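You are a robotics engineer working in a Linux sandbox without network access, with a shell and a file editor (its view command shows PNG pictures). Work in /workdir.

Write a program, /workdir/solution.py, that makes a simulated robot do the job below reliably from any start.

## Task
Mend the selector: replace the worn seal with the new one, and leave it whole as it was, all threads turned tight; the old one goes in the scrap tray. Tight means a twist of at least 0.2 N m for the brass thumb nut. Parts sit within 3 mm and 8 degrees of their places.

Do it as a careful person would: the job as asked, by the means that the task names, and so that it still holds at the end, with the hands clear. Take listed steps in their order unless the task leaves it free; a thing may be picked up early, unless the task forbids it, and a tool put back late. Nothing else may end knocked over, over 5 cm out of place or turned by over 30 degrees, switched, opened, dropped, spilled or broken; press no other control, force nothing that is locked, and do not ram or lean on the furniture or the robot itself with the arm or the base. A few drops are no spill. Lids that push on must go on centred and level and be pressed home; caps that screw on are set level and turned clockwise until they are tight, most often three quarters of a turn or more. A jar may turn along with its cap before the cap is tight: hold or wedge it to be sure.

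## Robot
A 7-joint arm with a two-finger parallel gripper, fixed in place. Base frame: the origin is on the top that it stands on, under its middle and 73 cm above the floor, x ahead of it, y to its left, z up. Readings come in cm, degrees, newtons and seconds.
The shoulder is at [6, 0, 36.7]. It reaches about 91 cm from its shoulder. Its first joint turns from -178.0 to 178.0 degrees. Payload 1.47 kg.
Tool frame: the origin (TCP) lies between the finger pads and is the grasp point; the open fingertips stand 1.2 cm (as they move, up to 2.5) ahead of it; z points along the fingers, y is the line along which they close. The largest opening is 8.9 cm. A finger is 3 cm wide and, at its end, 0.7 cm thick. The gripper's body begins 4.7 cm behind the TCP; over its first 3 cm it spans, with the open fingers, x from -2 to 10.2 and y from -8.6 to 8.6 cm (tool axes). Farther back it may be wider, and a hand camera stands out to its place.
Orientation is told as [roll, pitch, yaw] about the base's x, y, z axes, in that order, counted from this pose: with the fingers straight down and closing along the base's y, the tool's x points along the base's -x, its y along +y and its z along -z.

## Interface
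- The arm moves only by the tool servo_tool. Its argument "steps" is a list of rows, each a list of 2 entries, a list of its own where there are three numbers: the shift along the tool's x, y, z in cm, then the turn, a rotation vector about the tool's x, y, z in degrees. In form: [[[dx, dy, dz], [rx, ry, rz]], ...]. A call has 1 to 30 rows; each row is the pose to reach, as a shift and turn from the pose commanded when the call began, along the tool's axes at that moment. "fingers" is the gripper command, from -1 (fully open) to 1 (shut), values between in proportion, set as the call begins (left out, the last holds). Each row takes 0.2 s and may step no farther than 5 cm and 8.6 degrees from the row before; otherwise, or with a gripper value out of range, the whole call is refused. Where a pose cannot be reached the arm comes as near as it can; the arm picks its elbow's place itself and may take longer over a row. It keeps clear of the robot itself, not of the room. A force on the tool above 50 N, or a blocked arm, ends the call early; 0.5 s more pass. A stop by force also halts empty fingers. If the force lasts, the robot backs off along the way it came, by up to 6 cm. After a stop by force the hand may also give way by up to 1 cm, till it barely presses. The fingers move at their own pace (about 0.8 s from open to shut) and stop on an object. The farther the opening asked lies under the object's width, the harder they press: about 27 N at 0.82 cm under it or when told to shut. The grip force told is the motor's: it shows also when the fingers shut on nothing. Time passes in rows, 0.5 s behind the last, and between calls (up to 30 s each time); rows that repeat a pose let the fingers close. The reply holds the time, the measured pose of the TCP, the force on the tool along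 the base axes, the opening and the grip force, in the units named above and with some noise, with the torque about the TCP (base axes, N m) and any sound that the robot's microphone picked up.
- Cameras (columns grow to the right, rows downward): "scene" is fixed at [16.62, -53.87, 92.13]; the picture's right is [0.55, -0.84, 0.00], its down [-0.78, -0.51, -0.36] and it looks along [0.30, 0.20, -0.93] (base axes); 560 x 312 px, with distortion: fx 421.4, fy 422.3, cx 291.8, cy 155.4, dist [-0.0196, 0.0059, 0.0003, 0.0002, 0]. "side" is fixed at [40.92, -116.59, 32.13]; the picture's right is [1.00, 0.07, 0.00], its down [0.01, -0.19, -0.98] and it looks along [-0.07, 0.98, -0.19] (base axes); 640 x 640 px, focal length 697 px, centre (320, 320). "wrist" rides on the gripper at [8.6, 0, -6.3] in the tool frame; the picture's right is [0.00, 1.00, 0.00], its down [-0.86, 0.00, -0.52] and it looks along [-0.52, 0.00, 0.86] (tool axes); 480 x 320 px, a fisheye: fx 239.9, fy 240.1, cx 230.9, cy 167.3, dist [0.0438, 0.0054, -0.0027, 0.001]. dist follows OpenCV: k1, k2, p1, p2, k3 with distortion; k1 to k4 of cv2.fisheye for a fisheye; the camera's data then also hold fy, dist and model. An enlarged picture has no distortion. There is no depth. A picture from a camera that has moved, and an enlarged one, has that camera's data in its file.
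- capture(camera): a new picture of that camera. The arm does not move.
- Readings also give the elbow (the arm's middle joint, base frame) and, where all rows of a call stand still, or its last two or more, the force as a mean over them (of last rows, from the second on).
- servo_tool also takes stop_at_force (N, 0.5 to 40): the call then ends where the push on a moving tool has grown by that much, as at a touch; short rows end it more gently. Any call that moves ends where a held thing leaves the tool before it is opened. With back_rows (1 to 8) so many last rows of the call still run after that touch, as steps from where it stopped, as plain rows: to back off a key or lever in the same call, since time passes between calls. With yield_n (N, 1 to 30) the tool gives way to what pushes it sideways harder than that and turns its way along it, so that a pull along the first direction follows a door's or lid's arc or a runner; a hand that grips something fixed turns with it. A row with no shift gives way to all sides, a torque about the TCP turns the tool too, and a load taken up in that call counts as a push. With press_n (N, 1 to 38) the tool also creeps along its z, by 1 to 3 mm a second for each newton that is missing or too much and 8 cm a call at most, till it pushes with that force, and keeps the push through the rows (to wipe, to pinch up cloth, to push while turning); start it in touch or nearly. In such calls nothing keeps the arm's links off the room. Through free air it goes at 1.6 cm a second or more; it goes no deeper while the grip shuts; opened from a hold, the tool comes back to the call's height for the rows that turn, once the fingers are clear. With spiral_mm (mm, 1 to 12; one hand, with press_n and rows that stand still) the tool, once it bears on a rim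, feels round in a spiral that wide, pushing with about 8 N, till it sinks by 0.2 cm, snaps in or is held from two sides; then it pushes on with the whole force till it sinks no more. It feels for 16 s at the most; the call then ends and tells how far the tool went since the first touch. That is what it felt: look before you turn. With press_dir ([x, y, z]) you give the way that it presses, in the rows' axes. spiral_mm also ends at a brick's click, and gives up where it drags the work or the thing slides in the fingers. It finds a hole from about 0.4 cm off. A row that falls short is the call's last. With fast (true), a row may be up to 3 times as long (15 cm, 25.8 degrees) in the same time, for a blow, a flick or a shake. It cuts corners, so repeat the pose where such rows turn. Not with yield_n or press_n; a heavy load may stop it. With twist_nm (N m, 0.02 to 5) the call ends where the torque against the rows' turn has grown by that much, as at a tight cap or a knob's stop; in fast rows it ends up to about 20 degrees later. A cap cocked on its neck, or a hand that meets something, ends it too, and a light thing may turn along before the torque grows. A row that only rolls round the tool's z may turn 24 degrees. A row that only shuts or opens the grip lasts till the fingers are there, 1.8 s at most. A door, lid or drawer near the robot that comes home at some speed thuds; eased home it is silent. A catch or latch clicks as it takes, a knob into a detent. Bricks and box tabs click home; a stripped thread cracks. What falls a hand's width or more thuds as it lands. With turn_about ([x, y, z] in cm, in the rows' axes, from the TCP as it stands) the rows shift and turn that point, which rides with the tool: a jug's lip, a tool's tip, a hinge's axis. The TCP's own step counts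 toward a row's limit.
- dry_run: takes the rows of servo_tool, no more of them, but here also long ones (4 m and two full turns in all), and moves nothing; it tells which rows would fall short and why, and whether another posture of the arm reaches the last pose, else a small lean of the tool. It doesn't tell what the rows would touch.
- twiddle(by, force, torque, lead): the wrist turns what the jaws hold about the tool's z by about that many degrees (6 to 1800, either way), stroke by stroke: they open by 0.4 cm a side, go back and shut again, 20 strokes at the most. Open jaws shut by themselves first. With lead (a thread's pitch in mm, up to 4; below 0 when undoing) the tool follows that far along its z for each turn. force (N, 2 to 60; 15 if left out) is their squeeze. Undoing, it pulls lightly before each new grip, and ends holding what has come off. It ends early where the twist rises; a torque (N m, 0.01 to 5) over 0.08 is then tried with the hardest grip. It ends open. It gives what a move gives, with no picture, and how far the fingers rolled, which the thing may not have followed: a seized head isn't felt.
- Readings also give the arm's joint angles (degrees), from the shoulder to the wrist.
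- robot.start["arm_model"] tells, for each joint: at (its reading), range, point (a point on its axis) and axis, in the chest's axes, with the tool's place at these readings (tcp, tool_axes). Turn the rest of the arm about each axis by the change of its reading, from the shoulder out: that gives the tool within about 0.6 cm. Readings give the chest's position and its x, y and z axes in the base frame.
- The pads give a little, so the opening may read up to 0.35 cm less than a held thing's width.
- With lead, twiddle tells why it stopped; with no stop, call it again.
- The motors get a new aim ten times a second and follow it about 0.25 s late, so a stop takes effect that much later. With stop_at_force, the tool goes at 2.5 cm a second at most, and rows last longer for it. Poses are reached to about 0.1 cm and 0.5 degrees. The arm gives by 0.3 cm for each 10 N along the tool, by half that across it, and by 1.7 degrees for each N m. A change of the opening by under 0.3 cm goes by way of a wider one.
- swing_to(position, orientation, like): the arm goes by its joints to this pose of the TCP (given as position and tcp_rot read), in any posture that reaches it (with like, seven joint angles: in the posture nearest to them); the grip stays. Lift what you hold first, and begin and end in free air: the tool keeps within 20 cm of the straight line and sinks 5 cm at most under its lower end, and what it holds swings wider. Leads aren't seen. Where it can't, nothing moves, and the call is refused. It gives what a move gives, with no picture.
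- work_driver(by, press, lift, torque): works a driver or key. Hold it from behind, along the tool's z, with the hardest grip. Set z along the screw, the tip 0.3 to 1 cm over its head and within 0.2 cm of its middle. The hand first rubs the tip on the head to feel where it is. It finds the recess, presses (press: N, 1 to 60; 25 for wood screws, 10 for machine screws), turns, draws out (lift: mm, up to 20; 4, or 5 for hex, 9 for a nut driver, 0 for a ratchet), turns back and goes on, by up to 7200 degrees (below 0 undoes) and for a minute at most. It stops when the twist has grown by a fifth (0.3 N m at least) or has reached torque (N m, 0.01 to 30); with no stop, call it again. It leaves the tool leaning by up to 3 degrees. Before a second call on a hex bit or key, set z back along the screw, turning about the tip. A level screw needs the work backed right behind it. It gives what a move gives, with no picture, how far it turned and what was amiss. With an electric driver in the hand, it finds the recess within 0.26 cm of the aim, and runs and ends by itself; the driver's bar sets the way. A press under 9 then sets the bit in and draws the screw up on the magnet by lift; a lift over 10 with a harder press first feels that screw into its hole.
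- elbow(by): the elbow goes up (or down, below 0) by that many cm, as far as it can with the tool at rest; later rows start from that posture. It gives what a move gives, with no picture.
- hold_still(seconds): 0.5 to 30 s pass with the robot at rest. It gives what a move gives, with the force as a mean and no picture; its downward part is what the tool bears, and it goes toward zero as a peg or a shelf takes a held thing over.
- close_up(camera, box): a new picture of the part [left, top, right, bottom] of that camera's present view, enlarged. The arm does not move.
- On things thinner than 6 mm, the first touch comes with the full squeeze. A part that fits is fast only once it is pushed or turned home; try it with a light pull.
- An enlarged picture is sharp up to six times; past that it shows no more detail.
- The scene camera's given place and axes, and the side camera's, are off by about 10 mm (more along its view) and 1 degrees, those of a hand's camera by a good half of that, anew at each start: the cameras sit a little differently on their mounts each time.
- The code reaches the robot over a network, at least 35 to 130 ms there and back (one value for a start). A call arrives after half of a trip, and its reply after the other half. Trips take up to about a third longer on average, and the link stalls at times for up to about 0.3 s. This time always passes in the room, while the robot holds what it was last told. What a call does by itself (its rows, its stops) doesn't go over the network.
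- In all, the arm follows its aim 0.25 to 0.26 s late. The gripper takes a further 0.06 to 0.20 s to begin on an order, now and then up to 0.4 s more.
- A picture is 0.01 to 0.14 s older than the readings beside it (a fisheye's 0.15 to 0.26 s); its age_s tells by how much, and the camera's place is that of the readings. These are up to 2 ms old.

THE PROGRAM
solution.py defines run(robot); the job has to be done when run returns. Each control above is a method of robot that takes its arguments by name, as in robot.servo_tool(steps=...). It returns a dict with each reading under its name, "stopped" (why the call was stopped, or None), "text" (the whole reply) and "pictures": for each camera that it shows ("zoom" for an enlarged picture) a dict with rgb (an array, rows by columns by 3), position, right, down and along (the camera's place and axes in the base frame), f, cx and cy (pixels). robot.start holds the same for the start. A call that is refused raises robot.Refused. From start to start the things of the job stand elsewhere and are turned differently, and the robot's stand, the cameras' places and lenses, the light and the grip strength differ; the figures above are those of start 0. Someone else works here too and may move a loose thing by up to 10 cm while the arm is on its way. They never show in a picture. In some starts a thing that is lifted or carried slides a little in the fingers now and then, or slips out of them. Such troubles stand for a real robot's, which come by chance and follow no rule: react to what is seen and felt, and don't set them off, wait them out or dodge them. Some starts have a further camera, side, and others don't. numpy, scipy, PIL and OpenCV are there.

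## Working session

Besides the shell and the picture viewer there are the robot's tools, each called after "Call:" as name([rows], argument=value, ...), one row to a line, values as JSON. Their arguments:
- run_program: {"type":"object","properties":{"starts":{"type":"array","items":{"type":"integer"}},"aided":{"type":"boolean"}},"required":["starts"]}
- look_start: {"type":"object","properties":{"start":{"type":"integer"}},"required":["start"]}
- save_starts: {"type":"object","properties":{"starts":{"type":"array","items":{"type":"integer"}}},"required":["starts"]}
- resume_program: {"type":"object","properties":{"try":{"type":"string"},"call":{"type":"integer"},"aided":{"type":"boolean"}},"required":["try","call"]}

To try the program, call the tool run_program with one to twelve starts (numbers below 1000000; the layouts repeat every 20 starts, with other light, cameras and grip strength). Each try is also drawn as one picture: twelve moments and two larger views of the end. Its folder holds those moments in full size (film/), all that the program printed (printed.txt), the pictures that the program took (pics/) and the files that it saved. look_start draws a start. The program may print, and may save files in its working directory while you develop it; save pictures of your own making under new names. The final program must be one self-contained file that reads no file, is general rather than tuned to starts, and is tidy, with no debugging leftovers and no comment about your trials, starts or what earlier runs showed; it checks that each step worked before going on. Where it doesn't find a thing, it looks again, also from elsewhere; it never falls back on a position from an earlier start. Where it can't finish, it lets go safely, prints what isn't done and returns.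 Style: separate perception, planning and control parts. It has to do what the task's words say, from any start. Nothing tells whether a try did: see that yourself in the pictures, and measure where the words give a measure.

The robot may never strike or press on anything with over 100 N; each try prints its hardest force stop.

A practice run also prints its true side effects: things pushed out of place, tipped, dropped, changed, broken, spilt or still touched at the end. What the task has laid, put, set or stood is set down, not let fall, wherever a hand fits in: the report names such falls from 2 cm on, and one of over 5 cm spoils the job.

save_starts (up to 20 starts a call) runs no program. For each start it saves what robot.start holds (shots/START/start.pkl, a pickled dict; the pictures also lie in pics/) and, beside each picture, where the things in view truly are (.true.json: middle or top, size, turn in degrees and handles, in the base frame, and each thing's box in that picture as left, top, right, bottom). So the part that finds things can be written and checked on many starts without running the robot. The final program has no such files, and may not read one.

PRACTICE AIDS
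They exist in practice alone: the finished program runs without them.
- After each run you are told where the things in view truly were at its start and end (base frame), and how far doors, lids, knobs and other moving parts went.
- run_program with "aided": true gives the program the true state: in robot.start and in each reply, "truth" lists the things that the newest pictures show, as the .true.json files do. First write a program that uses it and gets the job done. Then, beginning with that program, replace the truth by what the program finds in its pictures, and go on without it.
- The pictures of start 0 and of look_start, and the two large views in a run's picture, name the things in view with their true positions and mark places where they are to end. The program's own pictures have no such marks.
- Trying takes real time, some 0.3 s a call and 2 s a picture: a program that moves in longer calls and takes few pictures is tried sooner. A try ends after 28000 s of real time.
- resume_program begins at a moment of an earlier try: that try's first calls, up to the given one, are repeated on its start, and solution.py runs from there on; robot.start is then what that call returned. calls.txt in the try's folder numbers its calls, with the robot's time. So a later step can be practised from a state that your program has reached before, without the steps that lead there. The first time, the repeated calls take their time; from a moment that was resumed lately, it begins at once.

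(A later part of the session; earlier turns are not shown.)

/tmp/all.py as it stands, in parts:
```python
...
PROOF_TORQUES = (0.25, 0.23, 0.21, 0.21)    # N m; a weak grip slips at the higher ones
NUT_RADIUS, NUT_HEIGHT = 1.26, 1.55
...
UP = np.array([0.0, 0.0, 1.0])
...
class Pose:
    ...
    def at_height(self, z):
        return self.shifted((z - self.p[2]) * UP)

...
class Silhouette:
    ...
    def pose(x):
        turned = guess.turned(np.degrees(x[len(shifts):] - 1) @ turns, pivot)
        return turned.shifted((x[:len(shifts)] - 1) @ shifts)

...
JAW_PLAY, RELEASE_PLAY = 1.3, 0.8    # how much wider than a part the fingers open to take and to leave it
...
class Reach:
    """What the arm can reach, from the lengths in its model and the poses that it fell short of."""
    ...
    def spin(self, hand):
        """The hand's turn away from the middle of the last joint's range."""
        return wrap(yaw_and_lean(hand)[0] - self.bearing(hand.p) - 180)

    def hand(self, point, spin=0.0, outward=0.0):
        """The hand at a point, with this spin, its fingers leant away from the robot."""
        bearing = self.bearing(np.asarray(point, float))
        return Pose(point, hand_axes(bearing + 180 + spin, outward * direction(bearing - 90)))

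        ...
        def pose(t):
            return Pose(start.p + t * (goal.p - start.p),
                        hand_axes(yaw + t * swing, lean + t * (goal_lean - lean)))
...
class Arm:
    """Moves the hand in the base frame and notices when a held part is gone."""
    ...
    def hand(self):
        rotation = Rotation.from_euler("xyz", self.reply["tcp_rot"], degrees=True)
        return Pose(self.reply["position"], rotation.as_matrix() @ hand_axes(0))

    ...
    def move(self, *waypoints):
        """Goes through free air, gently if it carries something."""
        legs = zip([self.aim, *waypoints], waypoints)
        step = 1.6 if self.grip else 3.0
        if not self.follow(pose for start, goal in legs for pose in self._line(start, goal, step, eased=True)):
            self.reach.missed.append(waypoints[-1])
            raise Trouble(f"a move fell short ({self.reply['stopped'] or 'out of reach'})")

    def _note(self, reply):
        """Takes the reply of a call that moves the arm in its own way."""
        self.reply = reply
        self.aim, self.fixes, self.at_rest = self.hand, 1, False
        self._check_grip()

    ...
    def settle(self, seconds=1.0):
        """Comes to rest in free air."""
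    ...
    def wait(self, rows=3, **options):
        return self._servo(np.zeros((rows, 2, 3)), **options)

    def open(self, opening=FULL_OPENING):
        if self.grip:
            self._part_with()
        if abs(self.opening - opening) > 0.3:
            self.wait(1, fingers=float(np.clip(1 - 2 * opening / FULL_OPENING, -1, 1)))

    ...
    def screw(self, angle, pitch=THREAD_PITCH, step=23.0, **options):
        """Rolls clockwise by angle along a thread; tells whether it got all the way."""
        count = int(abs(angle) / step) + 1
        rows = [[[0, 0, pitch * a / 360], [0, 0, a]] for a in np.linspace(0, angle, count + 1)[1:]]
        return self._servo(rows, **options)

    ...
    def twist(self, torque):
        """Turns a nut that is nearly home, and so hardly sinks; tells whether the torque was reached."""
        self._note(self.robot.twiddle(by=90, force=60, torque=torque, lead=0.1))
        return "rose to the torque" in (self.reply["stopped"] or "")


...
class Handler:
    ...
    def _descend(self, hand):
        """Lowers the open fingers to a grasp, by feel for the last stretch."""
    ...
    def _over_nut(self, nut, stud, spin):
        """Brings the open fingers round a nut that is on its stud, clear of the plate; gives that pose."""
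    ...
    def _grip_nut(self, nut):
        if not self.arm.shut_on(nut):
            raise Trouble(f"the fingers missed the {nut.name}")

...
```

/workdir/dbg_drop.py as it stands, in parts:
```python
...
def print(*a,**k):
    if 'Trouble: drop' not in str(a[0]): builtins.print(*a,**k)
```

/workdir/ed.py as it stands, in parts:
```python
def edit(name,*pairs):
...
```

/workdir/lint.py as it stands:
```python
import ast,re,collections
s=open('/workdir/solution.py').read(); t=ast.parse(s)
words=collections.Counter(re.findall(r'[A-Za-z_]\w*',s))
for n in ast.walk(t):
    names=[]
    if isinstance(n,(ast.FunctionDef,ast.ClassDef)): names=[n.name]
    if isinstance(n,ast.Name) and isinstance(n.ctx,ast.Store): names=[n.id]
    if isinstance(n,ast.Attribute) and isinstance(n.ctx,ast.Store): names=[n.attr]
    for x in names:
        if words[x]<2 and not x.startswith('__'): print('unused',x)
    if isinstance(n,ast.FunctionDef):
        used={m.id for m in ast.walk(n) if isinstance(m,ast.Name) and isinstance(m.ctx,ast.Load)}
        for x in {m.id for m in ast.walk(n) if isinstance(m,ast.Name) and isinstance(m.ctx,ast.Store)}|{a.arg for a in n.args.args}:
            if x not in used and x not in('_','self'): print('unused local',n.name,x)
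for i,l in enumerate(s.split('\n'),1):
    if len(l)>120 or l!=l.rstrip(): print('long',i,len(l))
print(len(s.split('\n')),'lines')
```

```bash
cd /workdir && for r in 020_start4 021_start4 022_start4 023_start4 024_start4 036_start14 037_start14 038_start14; do echo "=== $r"; n=$(grep -n "^def run" runs/$r/solution.py | tail -1 | cut -d: -f1); tail -n +$n runs/$r/solution.py | cut -c1-260; echo "--"; cut -c1-420 runs/$r/printed.txt | head -24; done
```

```text
=== 020_start4
def run(robot):
    np.set_printoptions(precision=3,suppress=True,linewidth=200)
    reach=Reach(robot.start) if 'arm_model' in robot.start else None
    def step(a,n=1,**k):
        return robot.servo_tool(steps=[[[0,0,0],[0,0,a*min(1,(i+1)/n)]] for i in range(n+3)],**k)
    def show(tag,r):
        p=r['position']; T=r.get('truth',[]); T=T['things'] if isinstance(T,dict) else T
        t=[(x['centre'][2],x['yaw']) for x in T if 'nut' in x['name'] and np.hypot(x['centre'][0]-p[0],x['centre'][1]-p[1])<2]
        m=[robot.hold_still(seconds=0.5)['moment'][2] for _ in range(3)]
        print(tag,t,r['moment'][2],m,r['wrist_force'],r['finger_gap'])
    r=step(0,fingers=1.0); print(r['text']); show(0,r); print(robot.hold_still(seconds=2)['text'])
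    for i in range(22):
        r=step(6,2); show(6*(i+1),r)
    for i in range(10):
        r=step(-3,2); show(-3*(i+1),r)
--
time: 986.0
position: [40.8, -31.62, 10.07]
tcp_rot: [-0.1, 0.1, -162.1]
wrist_force: [-0.5, 0.0, 0.4]
mean force: [-0.08, 0.21, 0.1]
moment: [0.01, -0.04, 0.03]
finger_gap: 2.53
gripper_force: 22.3
joint angles: [-9.5, 28.1, -31.4, 127.2, 28.5, 31.4, -80.6]
elbow: [23.2, -5.58, 60.48]
joints allow a turn about the tool's z of: [280.0, -160.0]
chest position: [0.01, -0.0, 36.69]
chest axes: [[1.0, 0.0, 0.0], [0.0, 1.0, 0.0], [0.0, 0.0, 1.0]]
0 [(8.0, 116.0)] 0.03 [0.02, -0.04, 0.01] [-0.5, 0.0, 0.4] 2.53
time: 991.7
position: [40.8, -31.62, 10.07]
tcp_rot: [-0.1, 0.2, -162.1]
wrist_force: [0.2, 0.2, 1.6]
mean force: [0.15, 0.19, 0.42]
moment: [0.03, 0.0, -0.06]
finger_gap: 2.53
gripper_force: 22.2
joint angles: [-9.5, 28.1, -31.4, 127.2, 28.5, 31.4, -80.6]
elbow: [23.2, -5.58, 60.48]
=== 021_start4
def run(robot):
    def step(a,n=1,**k):
        return robot.servo_tool(steps=[[[0,0,0],[0,0,a*min(1,(i+1)/n)]] for i in range(n)],**k)
    def show(tag,r):
        p=r['position']; T=r.get('truth',[]); T=T['things'] if isinstance(T,dict) else T
        t=[x['yaw'] for x in T if 'nut' in x['name'] and np.hypot(x['centre'][0]-p[0],x['centre'][1]-p[1])<2]
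        print(tag,t,r['moment'][2],r['joint angles'][6],(r['stopped'] or '')[:30]); return r
    j0=robot.start['joint angles'][6]
    for T in (0.08,0.1,0.12,0.14,0.16,0.18,0.2,0.22,0.24,0.26,0.28,0.3,-0.08,-0.1,-0.12,-0.14,-0.16,-0.18,-0.2,-0.22):
        step(0,fingers=1.0)
        r=show(T,step(np.sign(T)*48,12,twist_nm=abs(T)))
        if T<0 and not r['stopped']: break
        step(0,fingers=0.2); step(j0-r['joint angles'][6],4)
--
0.08 [116.0] -0.09 -80.3 stopped in row 2: the torque g
0.1 [117.0] -0.09 -80.1 stopped in row 2: the torque g
0.12 [117.0] -0.08 -79.7 stopped in row 2: the torque g
0.14 [117.0] -0.06 -79.8 stopped in row 2: the torque g
0.16 [116.0] -0.06 -78.2 stopped in row 3: the torque g
0.18 [114.0] -0.15 -74.6 stopped in row 3: the torque g
0.2 [113.0] -0.1 -75.5 stopped in row 3: the torque g
0.22 [112.0] -0.09 -71.8 stopped in row 3: the torque g
0.24 [111.0] -0.12 -71.5 stopped in row 3: the torque g
0.26 [111.0] -0.1 -68.7 stopped in row 4: the torque g
0.28 [109.0] 0.13 -36.7 
0.3 [107.0] 0.08 -34.0 
-0.08 [107.0] 0.09 -74.7 stopped in row 2: the torque g
-0.1 [107.0] 0.17 -80.8 stopped in row 2: the torque g
-0.12 [107.0] 0.16 -82.2 stopped in row 2: the torque g
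-0.14 [107.0] 0.15 -85.7 stopped in row 3: the torque g
-0.16 [107.0] 0.14 -84.8 stopped in row 3: the torque g
-0.18 [107.0] 0.12 -84.7 stopped in row 3: the torque g
-0.2 [109.0] 0.16 -85.8 stopped in row 3: the torque g
-0.22 [148.0] -0.07 -122.2 
=== 022_start4
def run(robot):
    def step(a,n=1,**k):
        return robot.servo_tool(steps=[[[0,0,0],[0,0,a*min(1,(i+1)/n)]] for i in range(n)],**k)
    def show(tag,r,q=None):
        p=r['position']; T=(q or r).get('truth',[]); T=T['things'] if isinstance(T,dict) else T
        t=[x['yaw'] for x in T if 'nut' in x['name'] and np.hypot(x['centre'][0]-p[0],x['centre'][1]-p[1])<2]
        print(tag,t,r['moment'][2],r['joint angles'][6],(r['stopped'] or '')[:30]); return r
    j0=robot.start['joint angles'][6]
    def back(r): step(0,fingers=0.2); return step(j0-r['joint angles'][6],12)
    step(0,fingers=1.0); back(show('undo',step(-60,6)))
    for T in (0.04,0.06,0.08,0.1,0.13,0.16,0.18,0.2,0.21,0.22,0.23):
        r=robot.twiddle(by=90,force=60,torque=T,lead=1.0); show(T,r,back(r))
    print(r['text'][:400])
    step(0,fingers=1.0); back(show('undo',step(-40,6)))
    for T in (0.06,0.08,0.1,0.12,0.14,0.16,0.18,0.2,0.22,0.24):
        step(0,fingers=1.0)
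        back(show(T,step(30,30,twist_nm=T)))
    for i in range(4):
        step(0,fingers=1.0)
        back(show('fast',step(230,10)))
--
undo [175.0] 0.01 -131.8 
0.04 [171.0] 0.04 -83.8 the twist at the wrist rose to
0.06 [150.0] 0.0 -64.4 the twist at the wrist rose to
0.08 [143.0] 0.0 -72.5 the twist at the wrist rose to
0.1 [138.0] -0.02 -75.2 the twist at the wrist rose to
0.13 [134.0] 0.04 -70.5 the twist at the wrist rose to
0.16 [124.0] 0.0 -60.2 the twist at the wrist rose to
0.18 [113.0] -0.02 -71.0 the twist at the wrist rose to
0.2 [112.0] 0.01 -68.9 the twist at the wrist rose to
0.21 [112.0] -0.01 -65.9 the twist at the wrist rose to
0.22 [111.0] 0.01 -66.5 the twist at the wrist rose to
0.23 [105.0] 0.01 13.2 
time: 1182.5
position: [40.83, -31.68, 9.75]
tcp_rot: [-0.1, 0.2, 105.5]
wrist_force: [0.2, 1.1, 0.2]
mean force: [0.22, 0.11, -0.2]
moment: [0.02, 0.01, 0.01]
finger_gap: 3.79
gripper_force: 0.1
joint angles: [-12.0, 27.9, -28.9, 127.4, 26.6, 30.1, 13.2]
elbow: [22.63, -6.05, 60.2]
chest position: [0.01, -0.0, 36.69]
chest axes: [[1.0, 0.0, 0.0], [0.0, 1.0, 0.0], [0.0, 0.0, 1.0]]
=== 023_start4
def run(robot):
    def step(a,n=1,**k):
        return robot.servo_tool(steps=[[[0,0,0],[0,0,a*min(1,(i+1)/n)]] for i in range(n)],**k)
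    def show(tag,r,q=None):
        p=r['position']; T=(q or r).get('truth',[]); T=T['things'] if isinstance(T,dict) else T
        t=[x['yaw'] for x in T if 'nut' in x['name'] and np.hypot(x['centre'][0]-p[0],x['centre'][1]-p[1])<2]
        print(tag,t,r['moment'][2],r['joint angles'][6],(r['stopped'] or '')[:30]); return r
    j0=robot.start['joint angles'][6]
    def back(r): step(0,fingers=0.2); return step(j0-r['joint angles'][6],12)
    step(0,fingers=1.0); back(show('undo',step(-60,6)))
    for T in (0.04,0.06,0.08,0.1,0.13,0.16,0.18,0.2,0.21,0.22,0.23):
        r=robot.twiddle(by=90,force=60,torque=T,lead=1.0); show(T,r,back(r))
    print(r['text'][:400])
    step(0,fingers=1.0); back(show('undo',step(-40,6)))
    for T in (0.06,0.08,0.1,0.12,0.14,0.16,0.18,0.2,0.22,0.24):
        step(0,fingers=1.0)
        back(show(T,step(30,30,twist_nm=T)))
    for i in range(4):
        step(0,fingers=1.0)
        back(show('fast',step(230,10)))
--
undo [15.0] -0.03 42.0 
0.04 [13.0] 0.03 99.7 the twist at the wrist rose to
0.06 [-13.0] 0.02 125.3 the twist at the wrist rose to
0.08 [-38.0] 0.0 123.6 the twist at the wrist rose to
0.1 [-61.0] -0.01 121.4 the twist at the wrist rose to
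0.13 [-66.0] 0.02 105.4 the twist at the wrist rose to
0.16 [-67.0] 0.0 107.6 the twist at the wrist rose to
0.18 [-69.0] 0.01 109.0 the twist at the wrist rose to
0.2 [-81.0] -0.01 121.6 the twist at the wrist rose to
0.21 [-90.0] 0.01 153.8 the twist at the wrist rose to
0.22 [-91.0] 0.02 94.2 the twist at the wrist rose to
0.23 [-93.0] 0.01 140.9 
time: 372.6
position: [40.81, -31.6, 9.84]
tcp_rot: [-0.1, -0.1, -42.4]
wrist_force: [-0.3, 0.2, 1.1]
mean force: [-0.03, 0.08, -0.07]
moment: [-0.04, 0.02, 0.01]
finger_gap: 3.8
gripper_force: 0.0
joint angles: [16.5, 45.3, -59.2, 124.0, 58.2, 45.8, 140.9]
elbow: [28.99, 1.83, 55.55]
chest position: [0.01, -0.0, 36.69]
chest axes: [[1.0, 0.0, 0.0], [0.0, 1.0, 0.0], [0.0, 0.0, 1.0]]
=== 024_start4
def run(robot):
    reach=Reach({**robot.start,'arm_model':_M}); arm=Arm(robot,reach)
    studs=[np.array([40.811,-31.603,10.05]),np.array([49.002,-39.817,10.1])]
    def show(tag):
        r=arm.reply; T=robot.capture(camera='scene').get('truth',[]); T=T['things'] if isinstance(T,dict) else T
        U=robot.capture(camera='wrist').get('truth',[]); U=U['things'] if isinstance(U,dict) else U
        print(tag,sorted({(x['centre'][0],x['centre'][2],x['yaw']) for x in T+U if 'nut' in x['name']}),r['moment'][2],(r['stopped'] or '')[:30])
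    def go(i,spin):
        arm.open(3.8); arm.move(arm.aim.shifted(4*UP)); h=reach.hand(studs[i],spin); arm.move(h.shifted(4*UP)); arm.settle(); arm.move(h); arm.wait(1,fingers=1.0)
    go(0,-100); arm.screw(-200); show('undo near')
    for i in (1,0):
        for T in (0.12,0.16,0.2,0.24):
            go(i,140); arm.screw(200,step=7,twist_nm=T); show((i,T))
    for i in (1,0,1,0):
        go(i,140); arm.screw(200,step=7); show((i,'slip'))
    for i in (1,0):
      for T in (0.14,0.18,0.2,0.22,0.24):
        go(i,-60); arm.screw(-20,step=2,twist_nm=T); show((i,-T))
        if not arm.reply['stopped']: arm.screw(100,step=7); show('re'); break
--
undo near [(40.8, 8.1, -44.0), (49.0, 8.1, -68.0)] -0.03 
(1, 0.12) [(40.8, 8.1, -44.0), (49.0, 8.1, 91.0)] 0.06 
(1, 0.16) [(40.8, 8.1, -44.0), (49.0, 8.1, 94.0)] -0.05 stopped in row 3: the torque g
(1, 0.2) [(40.8, 8.1, -44.0), (49.0, 8.1, 91.0)] -0.08 stopped in row 3: the torque g
(1, 0.24) [(40.8, 8.1, -44.0), (49.0, 8.1, 94.0)] -0.02 stopped in row 5: the torque g
(0, 0.12) [(40.8, 8.1, -91.0), (49.0, 8.1, 94.0)] -0.04 stopped in row 8: the torque g
(0, 0.16) [(40.8, 8.1, -110.0), (49.0, 8.1, 94.0)] -0.1 stopped in row 4: the torque g
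(0, 0.2) [(40.8, 8.1, -132.0), (49.0, 8.1, 94.0)] -0.12 stopped in row 7: the torque g
(0, 0.24) [(40.8, 8.1, -138.0), (49.0, 8.1, 94.0)] -0.07 stopped in row 2: the torque g
(1, 'slip') [(40.8, 8.1, -138.0), (49.0, 8.1, 91.0)] 0.27 
(0, 'slip') [(40.8, 8.1, -141.0), (49.0, 8.1, 91.0)] 0.12 
(1, 'slip') [(40.8, 8.1, -141.0), (49.0, 8.1, 90.0)] 0.19 
(0, 'slip') [(40.8, 8.1, -142.0), (49.0, 8.1, 90.0)] 0.06 
(1, -0.14) [(40.8, 8.1, -142.0), (49.0, 8.1, 90.0)] 0.11 stopped in row 4: the torque g
(1, -0.18) [(40.8, 8.1, -142.0), (49.0, 8.1, 90.0)] 0.13 stopped in row 3: the torque g
(1, -0.2) [(40.8, 8.1, -142.0), (49.0, 8.1, 91.0)] 0.03 stopped in row 5: the torque g
(1, -0.22) [(40.8, 8.1, -142.0), (49.0, 8.1, 91.0)] 0.02 stopped in row 5: the torque g
(1, -0.24) [(40.8, 8.1, -142.0), (49.0, 8.1, 93.0)] -0.08 
re [(40.8, 8.1, -142.0), (49.0, 8.1, 92.0)] 0.03 
(0, -0.14) [(40.8, 8.1, -141.0), (49.0, 8.1, 92.0)] 0.13 stopped in row 2: the torque g
(0, -0.18) [(40.8, 8.1, -140.0), (49.0, 8.1, 92.0)] 0.11 stopped in row 3: the torque g
(0, -0.2) [(40.8, 8.1, -139.0), (49.0, 8.1, 92.0)] 0.07 stopped in row 2: the torque g
(0, -0.22) [(40.8, 8.1, -138.0), (49.0, 8.1, 92.0)] 0.11 stopped in row 3: the torque g
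(0, -0.24) [(40.8, 8.1, -121.0), (49.0, 8.1, 92.0)] -0.09 
=== 036_start14
def run(robot):
    reach=Reach({**robot.start,'arm_model':_M}); arm=Arm(robot,reach)
    stud=np.array([49.0,-32.74,10.15]); mid=stud-1.82*UP
    def yaw():
        U=arm.reply.get('truth',[]); U=U['things'] if isinstance(U,dict) else U
        return ([int(x['yaw']) for x in U if 'nut' in x['name'] and abs(x['centre'][0]-stud[0])<1]+['?'])[0]
    arm.move(arm.aim.at_height(15)); arm.move(reach.hand(stud+5*UP,20)); arm.open(4.0); arm.settle(); arm.settle()
    base=reach.hand(stud,20)
    def stair(name,h,step=3.0,impact=False,push=0,ang=36):
        out=[]; miss=0; T=0.19
        while miss<2 and T<0.5:
            arm.open(6.0 if impact else 4.0); arm.move(h)
            if not impact: arm.wait(1,fingers=1.0)
            if push: arm.follow([arm.aim@Pose(push)])
            a=arm.aim
            ok=arm.follow([a.turned(-k*UP,mid) for k in np.arange(step,ang+.1,step)],twist_nm=T,**({'fingers':1.0} if impact else {}))
            out.append('%.2f%s'%(T,'' if ok else '*'))
            if ok: miss+=1
            else: T+=0.02
        print(name,*out,yaw(),arm.opening,arm.reply['wrist_force']); arm.open(4.0); arm.move(base); arm.settle()
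    stair('plain',base); stair('plain',base); stair('slow',base,step=0.7,ang=20)
    stair('high',base.shifted(0.7*UP))
    stair('edge',base@Pose([1.2,0,0]))
    stair('tiltx4',base.turned(4*base.R[:,0],mid))
    stair('tiltx10',base.turned(10*base.R[:,0],mid).shifted(0.15*UP))
    stair('tilty15',base.turned(15*base.R[:,1],mid).shifted(0.3*UP))
    stair('pushy',base,push=[0,0.3,0])
    stair('impact',base,step=6,impact=True,ang=48)
--
plain 0.19* 0.21* 0.23 0.23 92 2.49 [0.7, -0.2, -0.5]
plain 0.19 0.19* 0.21* 0.23 90 2.5 [-0.1, -0.4, 1.2]
slow 0.19 0.19 89 2.46 [0.8, 0.1, 1.3]
high 0.19* 0.21 0.21 88 2.52 [-0.6, 1.7, 0.3]
edge 0.19 0.19* 0.21 87 2.54 [2.5, 1.7, 0.8]
tiltx4 0.19 0.19 86 2.56 [-0.8, 0.9, 0.0]
tiltx10 0.19 0.19 86 2.67 [1.0, 0.3, 1.1]
tilty15 0.19 0.19 85 2.53 [-0.2, -0.4, 0.2]
pushy 0.19* 0.21* 0.23 0.23 84 2.53 [3.6, 3.6, -0.5]
impact 0.19* 0.21* 0.23 0.23 83 2.49 [-0.9, 0.8, -0.1]
=== 037_start14
def run(robot):
    reach=Reach({**robot.start,'arm_model':_M}); arm=Arm(robot,reach)
    stud=np.array([49.0,-32.74,10.15]); mid=stud-1.82*UP
    def yaw():
        U=arm.reply.get('truth',[]); U=U['things'] if isinstance(U,dict) else U
        return ([int(x['yaw']) for x in U if 'nut' in x['name'] and abs(x['centre'][0]-stud[0])<1]+['?'])[0]
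    arm.move(arm.aim.at_height(15)); arm.move(reach.hand(stud+5*UP,20)); arm.open(4.0); arm.settle(); arm.settle()
    base=reach.hand(stud,20)
    def st(): return 'F%s M%s g%.2f p%s'%(np.round(arm.force@arm.hand.R,1).tolist(),np.round(np.array(arm.reply['moment'])@arm.hand.R,2).tolist(),arm.opening,np.round(base.local(arm.hand.p),2).tolist())
    def reset(): arm.open(5.0); arm.move(base); arm.settle()
    reset(); arm.wait(1,fingers=1.0)
    for z in (0.2,0.4,0.6,0.8):
        arm.follow([base.shifted(z*UP)]*3); print('pull',z,st())
    reset(); arm.wait(1,fingers=1.0)
    for y in (0.3,0.6,0.9,1.2):
        arm.follow([base@Pose([0,y,0])]*3); print('y',y,st())
        if np.linalg.norm(arm.force)>28: break
    arm.follow([base]); reset(); arm.wait(1,fingers=1.0)
    for x in (0.2,0.4,0.6,0.8):
        arm.follow([base@Pose([x,0,0])]*3); print('x',x,st())
    reset(); arm.wait(1,fingers=1.0)
    for a in (2,4,6,8,6,4):
        arm.follow([base.turned(a*base.R[:,0],mid)]*3); print('tilt',a,st())
    reset()
    # V block on the pads' edges
    arm.move(base@Pose([-3.0,0,0])); arm.open(1.5)
    for x in (2.6,2.4,2.2,2.0,1.9,1.8,1.7):
        arm.follow([base@Pose([-x,0,0])]*3); print('V',x,st(),arm.reply['gripper_force'])
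        if np.linalg.norm(arm.force)>33: break
    arm.follow([base@Pose([-3.0,0,0])])
--
pull 0.2 F[2.4, 0.9, 4.7] M[-0.04, 0.04, -0.04] g2.52 p[-0.04, 0.0, -0.1]
pull 0.4 F[4.0, 1.5, 9.4] M[-0.04, 0.07, -0.06] g2.52 p[-0.04, -0.01, -0.1]
pull 0.6 F[4.4, 1.5, 10.6] M[-0.04, 0.07, -0.01] g2.52 p[-0.1, -0.01, -0.18]
pull 0.8 F[3.7, 1.4, 10.7] M[-0.06, 0.05, 0.0] g2.52 p[-0.15, 0.03, -0.33]
y 0.3 F[-1.9, -3.8, -1.8] M[-0.01, -0.02, 0.03] g2.51 p[-0.06, 0.01, -0.04]
y 0.6 F[-3.0, -7.7, -3.1] M[0.07, -0.05, -0.04] g2.51 p[-0.05, 0.03, -0.03]
y 0.9 F[-5.5, -11.5, -6.1] M[0.17, -0.12, -0.04] g2.51 p[-0.04, 0.03, -0.02]
y 1.2 F[-4.4, -14.3, -5.3] M[0.22, -0.11, -0.05] g2.51 p[-0.04, 0.04, -0.02]
x 0.2 F[-3.8, -1.6, -1.9] M[0.07, -0.11, -0.0] g2.53 p[0.0, 0.01, -0.02]
x 0.4 F[-7.6, -2.1, -4.2] M[0.07, -0.1, -0.06] g2.53 p[0.02, -0.01, 0.01]
x 0.6 F[-9.3, -3.5, -4.8] M[0.06, -0.2, -0.02] g2.53 p[0.07, -0.0, 0.04]
x 0.8 F[-10.1, -2.6, -3.7] M[0.06, -0.18, -0.08] g2.53 p[0.19, 0.03, 0.05]
tilt 2 F[-0.3, -2.1, -0.1] M[-0.2, -0.03, -0.05] g2.55 p[-0.08, 0.05, 0.01]
tilt 4 F[-0.4, -1.3, -0.3] M[-0.27, -0.0, -0.04] g2.55 p[-0.07, 0.13, 0.01]
tilt 6 F[-2.3, -0.9, -1.3] M[-0.11, -0.06, -0.06] g2.59 p[-0.05, 0.2, 0.04]
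tilt 8 F[-3.1, -0.2, -0.0] M[-0.17, -0.05, -0.01] g2.61 p[-0.05, 0.26, 0.08]
tilt 6 F[0.7, -0.2, 0.2] M[-0.15, 0.05, -0.06] g2.59 p[-0.03, 0.18, 0.1]
tilt 4 F[1.6, 1.1, 3.7] M[-0.02, 0.03, -0.0] g2.59 p[-0.06, 0.1, 0.15]
V 2.6 F[-0.3, -0.1, -3.1] M[0.03, -0.02, -0.05] g1.48 p[-2.51, 0.05, -0.23] 0.2
V 2.4 F[-2.8, -0.6, -3.7] M[0.06, -0.04, -0.11] g1.48 p[-2.51, 0.06, -0.15] 0.4
V 2.2 F[-5.9, -1.1, -4.3] M[0.02, -0.09, -0.1] g1.53 p[-2.46, 0.03, -0.09] 1.3
V 2.0 F[-9.6, -2.1, -5.7] M[0.04, -0.13, -0.12] g1.63 p[-2.43, 0.03, 0.05] 2.8
V 1.9 F[-10.7, -2.2, -4.9] M[0.11, -0.11, -0.12] g1.63 p[-2.42, 0.03, 0.07] 2.1
V 1.8 F[-12.5, -2.4, -5.8] M[0.06, -0.17, -0.07] g1.63 p[-2.41, 0.04, 0.08] 2.6
=== 038_start14
def run(robot):
    reach=Reach({**robot.start,'arm_model':_M}); arm=Arm(robot,reach)
    stud=np.array([49.0,-32.74,10.15]); mid=stud-1.82*UP
    def yaw():
        U=arm.reply.get('truth',[]); U=U['things'] if isinstance(U,dict) else U
        return ([int(x['yaw']) for x in U if 'nut' in x['name'] and abs(x['centre'][0]-stud[0])<1]+['?'])[0]
    def snd(): return ''.join(l for l in arm.reply['text'].split('\n') if 'sound' in l or 'heard' in l or 'crack' in l)
    arm.move(arm.aim.at_height(15)); arm.move(reach.hand(stud+5*UP,140)); arm.open(4.0); arm.settle(); arm.settle()
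    base=reach.hand(stud,140); print(yaw())
    for step,o in ((23,{}),(36,{'fast':True}),(60,{'fast':True})):
        out=[]
        for k in range(4):
            arm.open(3.5); arm.move(base); arm.wait(1,fingers=1.0); y=yaw(); t=arm.reply['time']
            try: ok=arm.screw(280,pitch=0,step=step,**o)
            except robot.Refused as e: print(e); break
            out.append('%s>%s%s (%.1fs)%s'%(y,yaw(),'' if ok else '!',arm.reply['time']-t,snd()))
        print(step,*out)
--
93
23 93>89 (3.2s) 89>87 (3.3s) 86>85 (3.2s) 85>83 (3.2s)
row 1 steps farther than a row can; nothing moved
36
row 1 steps farther than a row can; nothing moved
60
```

```bash
cd /workdir && cat mk.sh; cat > dbg_t.py <<'EOF'

def run(robot):
    reach=Reach({**robot.start,'arm_model':_M}); arm=Arm(robot,reach)
    stud=np.array([49.0,-39.8,10.15]); mid=stud-1.82*UP
    def yaw():
        U=arm.reply.get('truth',[]); U=U['things'] if isinstance(U,dict) else U
        return ([int(x['yaw']) for x in U if 'nut' in x['name'] and abs(x['centre'][0]-stud[0])<1]+['?'])[0]
    arm.move(arm.aim.at_height(15)); arm.move(reach.hand(stud+5*UP,140)); arm.open(4.0); arm.settle(); arm.settle()
    robot.capture(camera='wrist'); arm.settle()
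    base=reach.hand(stud,140); print(yaw())
    out=[]
    for T in (0.1,0.12,0.14,0.16,0.17,0.18,0.19,0.2):
        arm.move(base); ok=arm.twist(T); out.append('%s%s:%s'%(T,'*' if ok else '',yaw()))
    print('twiddle',*out)
    for blk in range(4):
        out=[]
        for k in range(6):
            arm.open(3.8); arm.move(base); arm.wait(1,fingers=1.0); arm.screw(280,pitch=0); out.append(yaw())
        print('strokes',*out)
    for step in (23,12,6):
        out=[]
        for T in (0.19,0.2,0.21,0.22,0.23,0.24):
            arm.open(3.2); arm.move(base); ok=arm.screw(min(280,step*29),pitch=0,step=step,twist_nm=T,fingers=1.0); out.append('%s%s:%s'%(T,'' if ok else '*',yaw()))
        print('brisk',step,*out)
    out=[]
    for T in (0.18,0.19,0.19,0.2,0.2,0.2,0.205,0.205):
        arm.open(3.8); arm.move(base); ok=arm.twist(T); out.append('%s%s:%s'%(T,'*' if ok else '',yaw()))
    print('twiddle',*out)
EOF
./mk.sh dbg_base.py dbg_t.py; sed -n 518,522p runs/050_start57/calls.txt | cut -c1-200
```

```text
#!/bin/sh
cd /workdir && cat src/*.py "$@" > solution.py && python3 -c "import solution"
518 863.3 s servo_tool
519 864.3 s servo_tool
520 865.7 s servo_tool
521 868.2 s servo_tool
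522 869.7 s servo_tool
```

Call:
resume_program(try="050_start57", call=520, aided=true)

```text
start 57: the program ran to its end; ended at 1698 s after 222 calls; force stops 0; side effects: none; picture: runs/051_start57/film.png
truly, at the start (base frame, cm): new seal middle [35.6, -17.9, 0.6], turned -78.0 degrees; stator head middle [44.9, -35.7, 8.0], turned -45.0 degrees; brass thumb nut middle [40.8, -31.6, 8.1], turned -45.0 degrees; brass thumb nut middle [49.0, -39.8, 8.1], turned -45.0 degrees; worn seal middle [44.9, -35.7, 5.9], turned -45.0 degrees; scrap tray top [58.4, -47.5, 0.4], turned -51.0 degrees; filter cartridge middle [30.1, 21.6, 3.5], turned -45.0 degrees; filter cartridge middle [27.2, 18.7, 3.5], turned -45.0 degrees; reagent tube middle [24.4, 15.9, 3.2], turned -45.0 degrees; reagent tube middle [21.6, 13.1, 3.2], turned -45.0 degrees; leaflet middle [69.3, -18.8, 13.3], turned -27.0 degrees; pipette tip middle [18.7, 10.3, 3.0], turned -45.0 degrees; pipette tip middle [15.9, 7.4, 3.0], turned -45.0 degrees; tip module middle [23.4, 26.8, 2.1], turned -52.0 degrees
truly, at the end (base frame, cm): new seal middle [44.9, -35.7, 5.9], turned -45.0 degrees; stator head middle [44.9, -35.7, 8.0], turned -46.0 degrees; brass thumb nut middle [40.8, -31.6, 8.1], turned 63.0 degrees; brass thumb nut middle [49.0, -39.8, 8.1], turned 68.0 degrees; worn seal middle [58.6, -47.5, 1.0], turned 0.0 degrees; scrap tray top [58.5, -47.5, 0.4], turned -51.0 degrees; scrap tray middle [58.5, -47.5, 1.4], turned -51.0 degrees; leaflet middle [69.3, -18.8, 13.3], turned -27.0 degrees
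162
twiddle 0.1*:146 0.12*:143 0.14*:127 0.16*:124 0.17*:114 0.18*:111 0.19:110 0.2:108
strokes 98 93 90 88 87 85
strokes 85 83 82 81 81 80
strokes 79 79 79 79 78 78
strokes 77 77 77 77 76 76
brisk 23 0.19*:76 0.2*:76 0.21:75 0.22:75 0.23:74 0.24:74
brisk 12 0.19*:74 0.2*:74 0.21*:73 0.22:73 0.23:72 0.24:72
brisk 6 0.19*:72 0.2*:72 0.21*:71 0.22:71 0.23:70 0.24:70
twiddle 0.18:69 0.19:69 0.19*:69 0.2*:69 0.2:69 0.2:68 0.205:68 0.205:68
```

```bash
cd /workdir && cat ed.py; python3 - <<'EOF'
from ed import edit
edit('g','''        """Turns a nut that is nearly home, and so hardly sinks; tells whether the torque was reached."""
        self._note(self.robot.twiddle(by=90, force=60, torque=torque, lead=0.1))
        return "rose to the torque" in (self.reply["stopped"] or "")
''','''        """Shuts the fingers as they roll, so that the torque counts from zero; tells whether it was reached."""
        self.screw(280, pitch=0, step=10, fingers=1.0, twist_nm=torque)
        return "torque grew" in (self.reply["stopped"] or "")
''')
edit('h','''        hand = self._over_nut(nut, stud, self.STROKE / 2)
        for torque in PROOF_TORQUES:
            for _ in range(2):
                self._grip_nut(nut)
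                arm.screw(self.STROKE, pitch=0)
                arm.open(2 * NUT_RADIUS + JAW_PLAY)
                arm.screw(self.reach.spin(arm.aim) - self.STROKE / 2, pitch=0)
            tight = arm.twist(torque)
            if tight:
                break
            arm.move(hand)
''','''
        def roll_back():
            arm.open(2 * NUT_RADIUS + JAW_PLAY)
            arm.screw(self.reach.spin(arm.aim) - self.STROKE / 2, pitch=0)

        self._over_nut(nut, stud, self.STROKE / 2)
        for torque in PROOF_TORQUES:
            for _ in range(2):      # brisk strokes knock on the knurls, and so turn harder than a steady twist
                self._grip_nut(nut)
                arm.screw(self.STROKE, pitch=0)
                roll_back()
            tight = arm.twist(torque)
            roll_back()
            if tight:
                break
''','''        """Brings the open fingers round a nut that is on its stud, clear of the plate; gives that pose."""''','''        """Brings the open fingers round a nut that is on its stud, clear of the plate."""''','''        self._descend(hand)
        return hand

    def _regrip''','''        self._descend(hand)

    def _regrip''')
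edit('a','(0.25, 0.23, 0.21, 0.21)    #','(0.25, 0.23, 0.21, 0.2, 0.2)    #')
EOF
grep -n "run_down" runs/050_start54/log.txt | cut -c1-160; grep -n "_over_nut" src/*.py
cat > dbg_t.py <<'EOF'

def run(robot):
    reach=Reach({**robot.start,'arm_model':_M}); arm=Arm(robot,reach)
    p=arm.hand.p; stud=np.array([p[0],p[1],10.15])
    def yaw():
        U=arm.reply.get('truth',[]); U=U['things'] if isinstance(U,dict) else U
        return ([int(x['yaw']) for x in U if 'nut' in x['name'] and abs(x['centre'][0]-stud[0])<1]+['?'])[0]
    def snd(): return ''.join(l for l in arm.reply['text'].split('\n') if 'sound' in l or 'heard' in l or 'crack' in l)
    arm.move(arm.aim.at_height(15)); arm.move(reach.hand(stud+5*UP,140)); arm.open(4.0); arm.settle(); arm.settle()
    robot.capture(camera='wrist'); arm.settle()
    base=reach.hand(stud,140); print(yaw())
    out=[]
    for T in (0.1,0.14,0.17,0.2,0.2,0.21,0.23,0.25,0.27,0.29,0.31):
        arm.open(3.8); arm.move(base); ok=arm.twist(T); out.append('%s%s:%s'%(T,'*' if ok else '',yaw()))
        if T==0.1: print(arm.reply['stopped'],arm.reply['gripper_force'])
    print('twist',*out)
    for blk in range(3):
        out=[]
        for k in range(6):
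            arm.open(3.8); arm.move(base); arm.wait(1,fingers=1.0); arm.screw(280,pitch=0); out.append('%s%s'%(yaw(),snd()))
        print('strokes',*out)
    out=[]
    for T in (0.2,0.2,0.2,0.2,0.21,0.21,0.21,0.21,0.25,0.25):
        arm.open(3.8); arm.move(base); ok=arm.twist(T); out.append('%s%s:%s'%(T,'*' if ok else '',yaw()))
    print('twist',*out); arm.open(3.8)
EOF
./mk.sh dbg_base.py dbg_t.py
```

```text
def edit(name,*pairs):
    import glob
    f=glob.glob(f'/workdir/src/{name}_*.py')[0] if len(name)==1 else name; s=open(f).read()
    for a,b in zip(pairs[::2],pairs[1::2]):
        if isinstance(a,tuple):
            i=s.index(a[0]); j=s.index(a[1],i+1) if a[1] else len(s); s=s[:i]+b+s[j:]
        else:
            assert s.count(a)==1,(s.count(a),a); s=s.replace(a,b)
    open(f,'w').write(s)
471:440  694.3 run_down [near nut:P([-5.785  0.003  7.893] yaw -113.2 tilt 0.3) [ 40.796 -24.543   0.   ] 95.000] -> None  cpu 0.1
556:518  826.3 run_down [far nut:P([ 5.786 -0.012  7.865] yaw -144.3 tilt 0.3) [ 49.009 -32.735   0.   ] 0] -> None  cpu 0.1
src/h_job.py:313:    def _over_nut(self, nut, stud, spin):
src/h_job.py:342:        self._over_nut(nut, stud, -self.STROKE / 2)
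src/h_job.py:399:        self._over_nut(nut, stud, self.STROKE / 2)
```

Call:
resume_program(try="050_start57", call=520, aided=true)

```text
start 57: the program ran to its end; ended at 1349 s after 165 calls; force stops 0; side effects: none; picture: runs/052_start57/film.png
truly, at the start (base frame, cm): new seal middle [35.6, -17.9, 0.6], turned -78.0 degrees; stator head middle [44.9, -35.7, 8.0], turned -45.0 degrees; brass thumb nut middle [40.8, -31.6, 8.1], turned -45.0 degrees; brass thumb nut middle [49.0, -39.8, 8.1], turned -45.0 degrees; worn seal middle [44.9, -35.7, 5.9], turned -45.0 degrees; scrap tray top [58.4, -47.5, 0.4], turned -51.0 degrees; filter cartridge middle [30.1, 21.6, 3.5], turned -45.0 degrees; filter cartridge middle [27.2, 18.7, 3.5], turned -45.0 degrees; reagent tube middle [24.4, 15.9, 3.2], turned -45.0 degrees; reagent tube middle [21.6, 13.1, 3.2], turned -45.0 degrees; leaflet middle [69.3, -18.8, 13.3], turned -27.0 degrees; pipette tip middle [18.7, 10.3, 3.0], turned -45.0 degrees; pipette tip middle [15.9, 7.4, 3.0], turned -45.0 degrees; tip module middle [23.4, 26.8, 2.1], turned -52.0 degrees
truly, at the end (base frame, cm): new seal middle [44.9, -35.7, 5.9], turned -45.0 degrees; stator head middle [44.9, -35.7, 8.0], turned -46.0 degrees; brass thumb nut middle [40.8, -31.6, 8.1], turned 63.0 degrees; brass thumb nut middle [49.0, -39.8, 8.1], turned 76.0 degrees; worn seal middle [58.6, -47.5, 1.0], turned 0.0 degrees; scrap tray top [58.5, -47.5, 0.4], turned -51.0 degrees; scrap tray middle [58.5, -47.5, 1.4], turned -51.0 degrees; leaflet middle [69.3, -18.8, 13.3], turned -27.0 degrees
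162
stopped in row 4: the torque grew by the amount asked; the commanded pose is now the measured one 20.0
twist 0.1*:156 0.14*:138 0.17*:124 0.2*:111 0.2*:110 0.21*:110 0.23:107 0.25:105 0.27:103 0.29:101 0.31:99
strokes 94 92 91 91 89 87
strokes 86 84 84 83 82 82
strokes 81 80 80 79 79 78
twist 0.2*:78 0.2*:78 0.2*:78 0.2*:78 0.21*:78 0.21*:77 0.21*:77 0.21*:77 0.25:76 0.25:76
```

Call:
resume_program(try="050_start54", call=518, aided=true)

```text
start 54: the program ran to its end; ended at 1213 s after 161 calls; force stops 0; side effects: none; picture: runs/053_start54/film.png
truly, at the start (base frame, cm): new seal middle [33.2, -24.4, 0.6], turned 48.0 degrees; stator head middle [44.9, -28.6, 8.0], turned -45.0 degrees; brass thumb nut middle [40.8, -24.5, 8.1], turned -45.0 degrees; brass thumb nut middle [49.0, -32.7, 8.1], turned -45.0 degrees; worn seal middle [44.9, -28.6, 5.9], turned -45.0 degrees; scrap tray top [54.1, -42.0, 0.4], turned 31.0 degrees; scrap tray middle [54.1, -42.0, 1.4], turned 31.0 degrees
truly, at the end (base frame, cm): new seal middle [44.9, -28.7, 5.9], turned -45.0 degrees; stator head middle [44.9, -28.7, 8.0], turned -45.0 degrees; brass thumb nut middle [40.8, -24.5, 8.1], turned 15.0 degrees; brass thumb nut middle [49.0, -32.7, 8.0], turned 49.0 degrees; worn seal middle [54.3, -42.1, 1.0], turned -30.0 degrees; scrap tray top [54.2, -42.0, 0.4], turned 31.0 degrees; scrap tray middle [54.2, -42.0, 1.4], turned 31.0 degrees; leaflet middle [73.0, -11.5, 13.3], turned -40.0 degrees
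129
stopped in row 4: the torque grew by the amount asked; the commanded pose is now the measured one 27.7
twist 0.1*:121 0.14*:111 0.17*:102 0.2*:88 0.2*:86 0.21*:85 0.23*:83 0.25*:80 0.27*:74 0.29:69 0.31:67
strokes 65 64 63 61 57 57
strokes 56 54 54 53 53 52
strokes 52 52 51 51 50 50
twist 0.2*:50 0.2*:50 0.2*:50 0.2*:50 0.21*:50 0.21*:50 0.21*:49 0.21*:49 0.25*:49 0.25*:49
```

```bash
cd /workdir
./mk.sh && python3 lint.py && ./mk.sh dbg_log.py
```

```text
unused run
1819 lines
```

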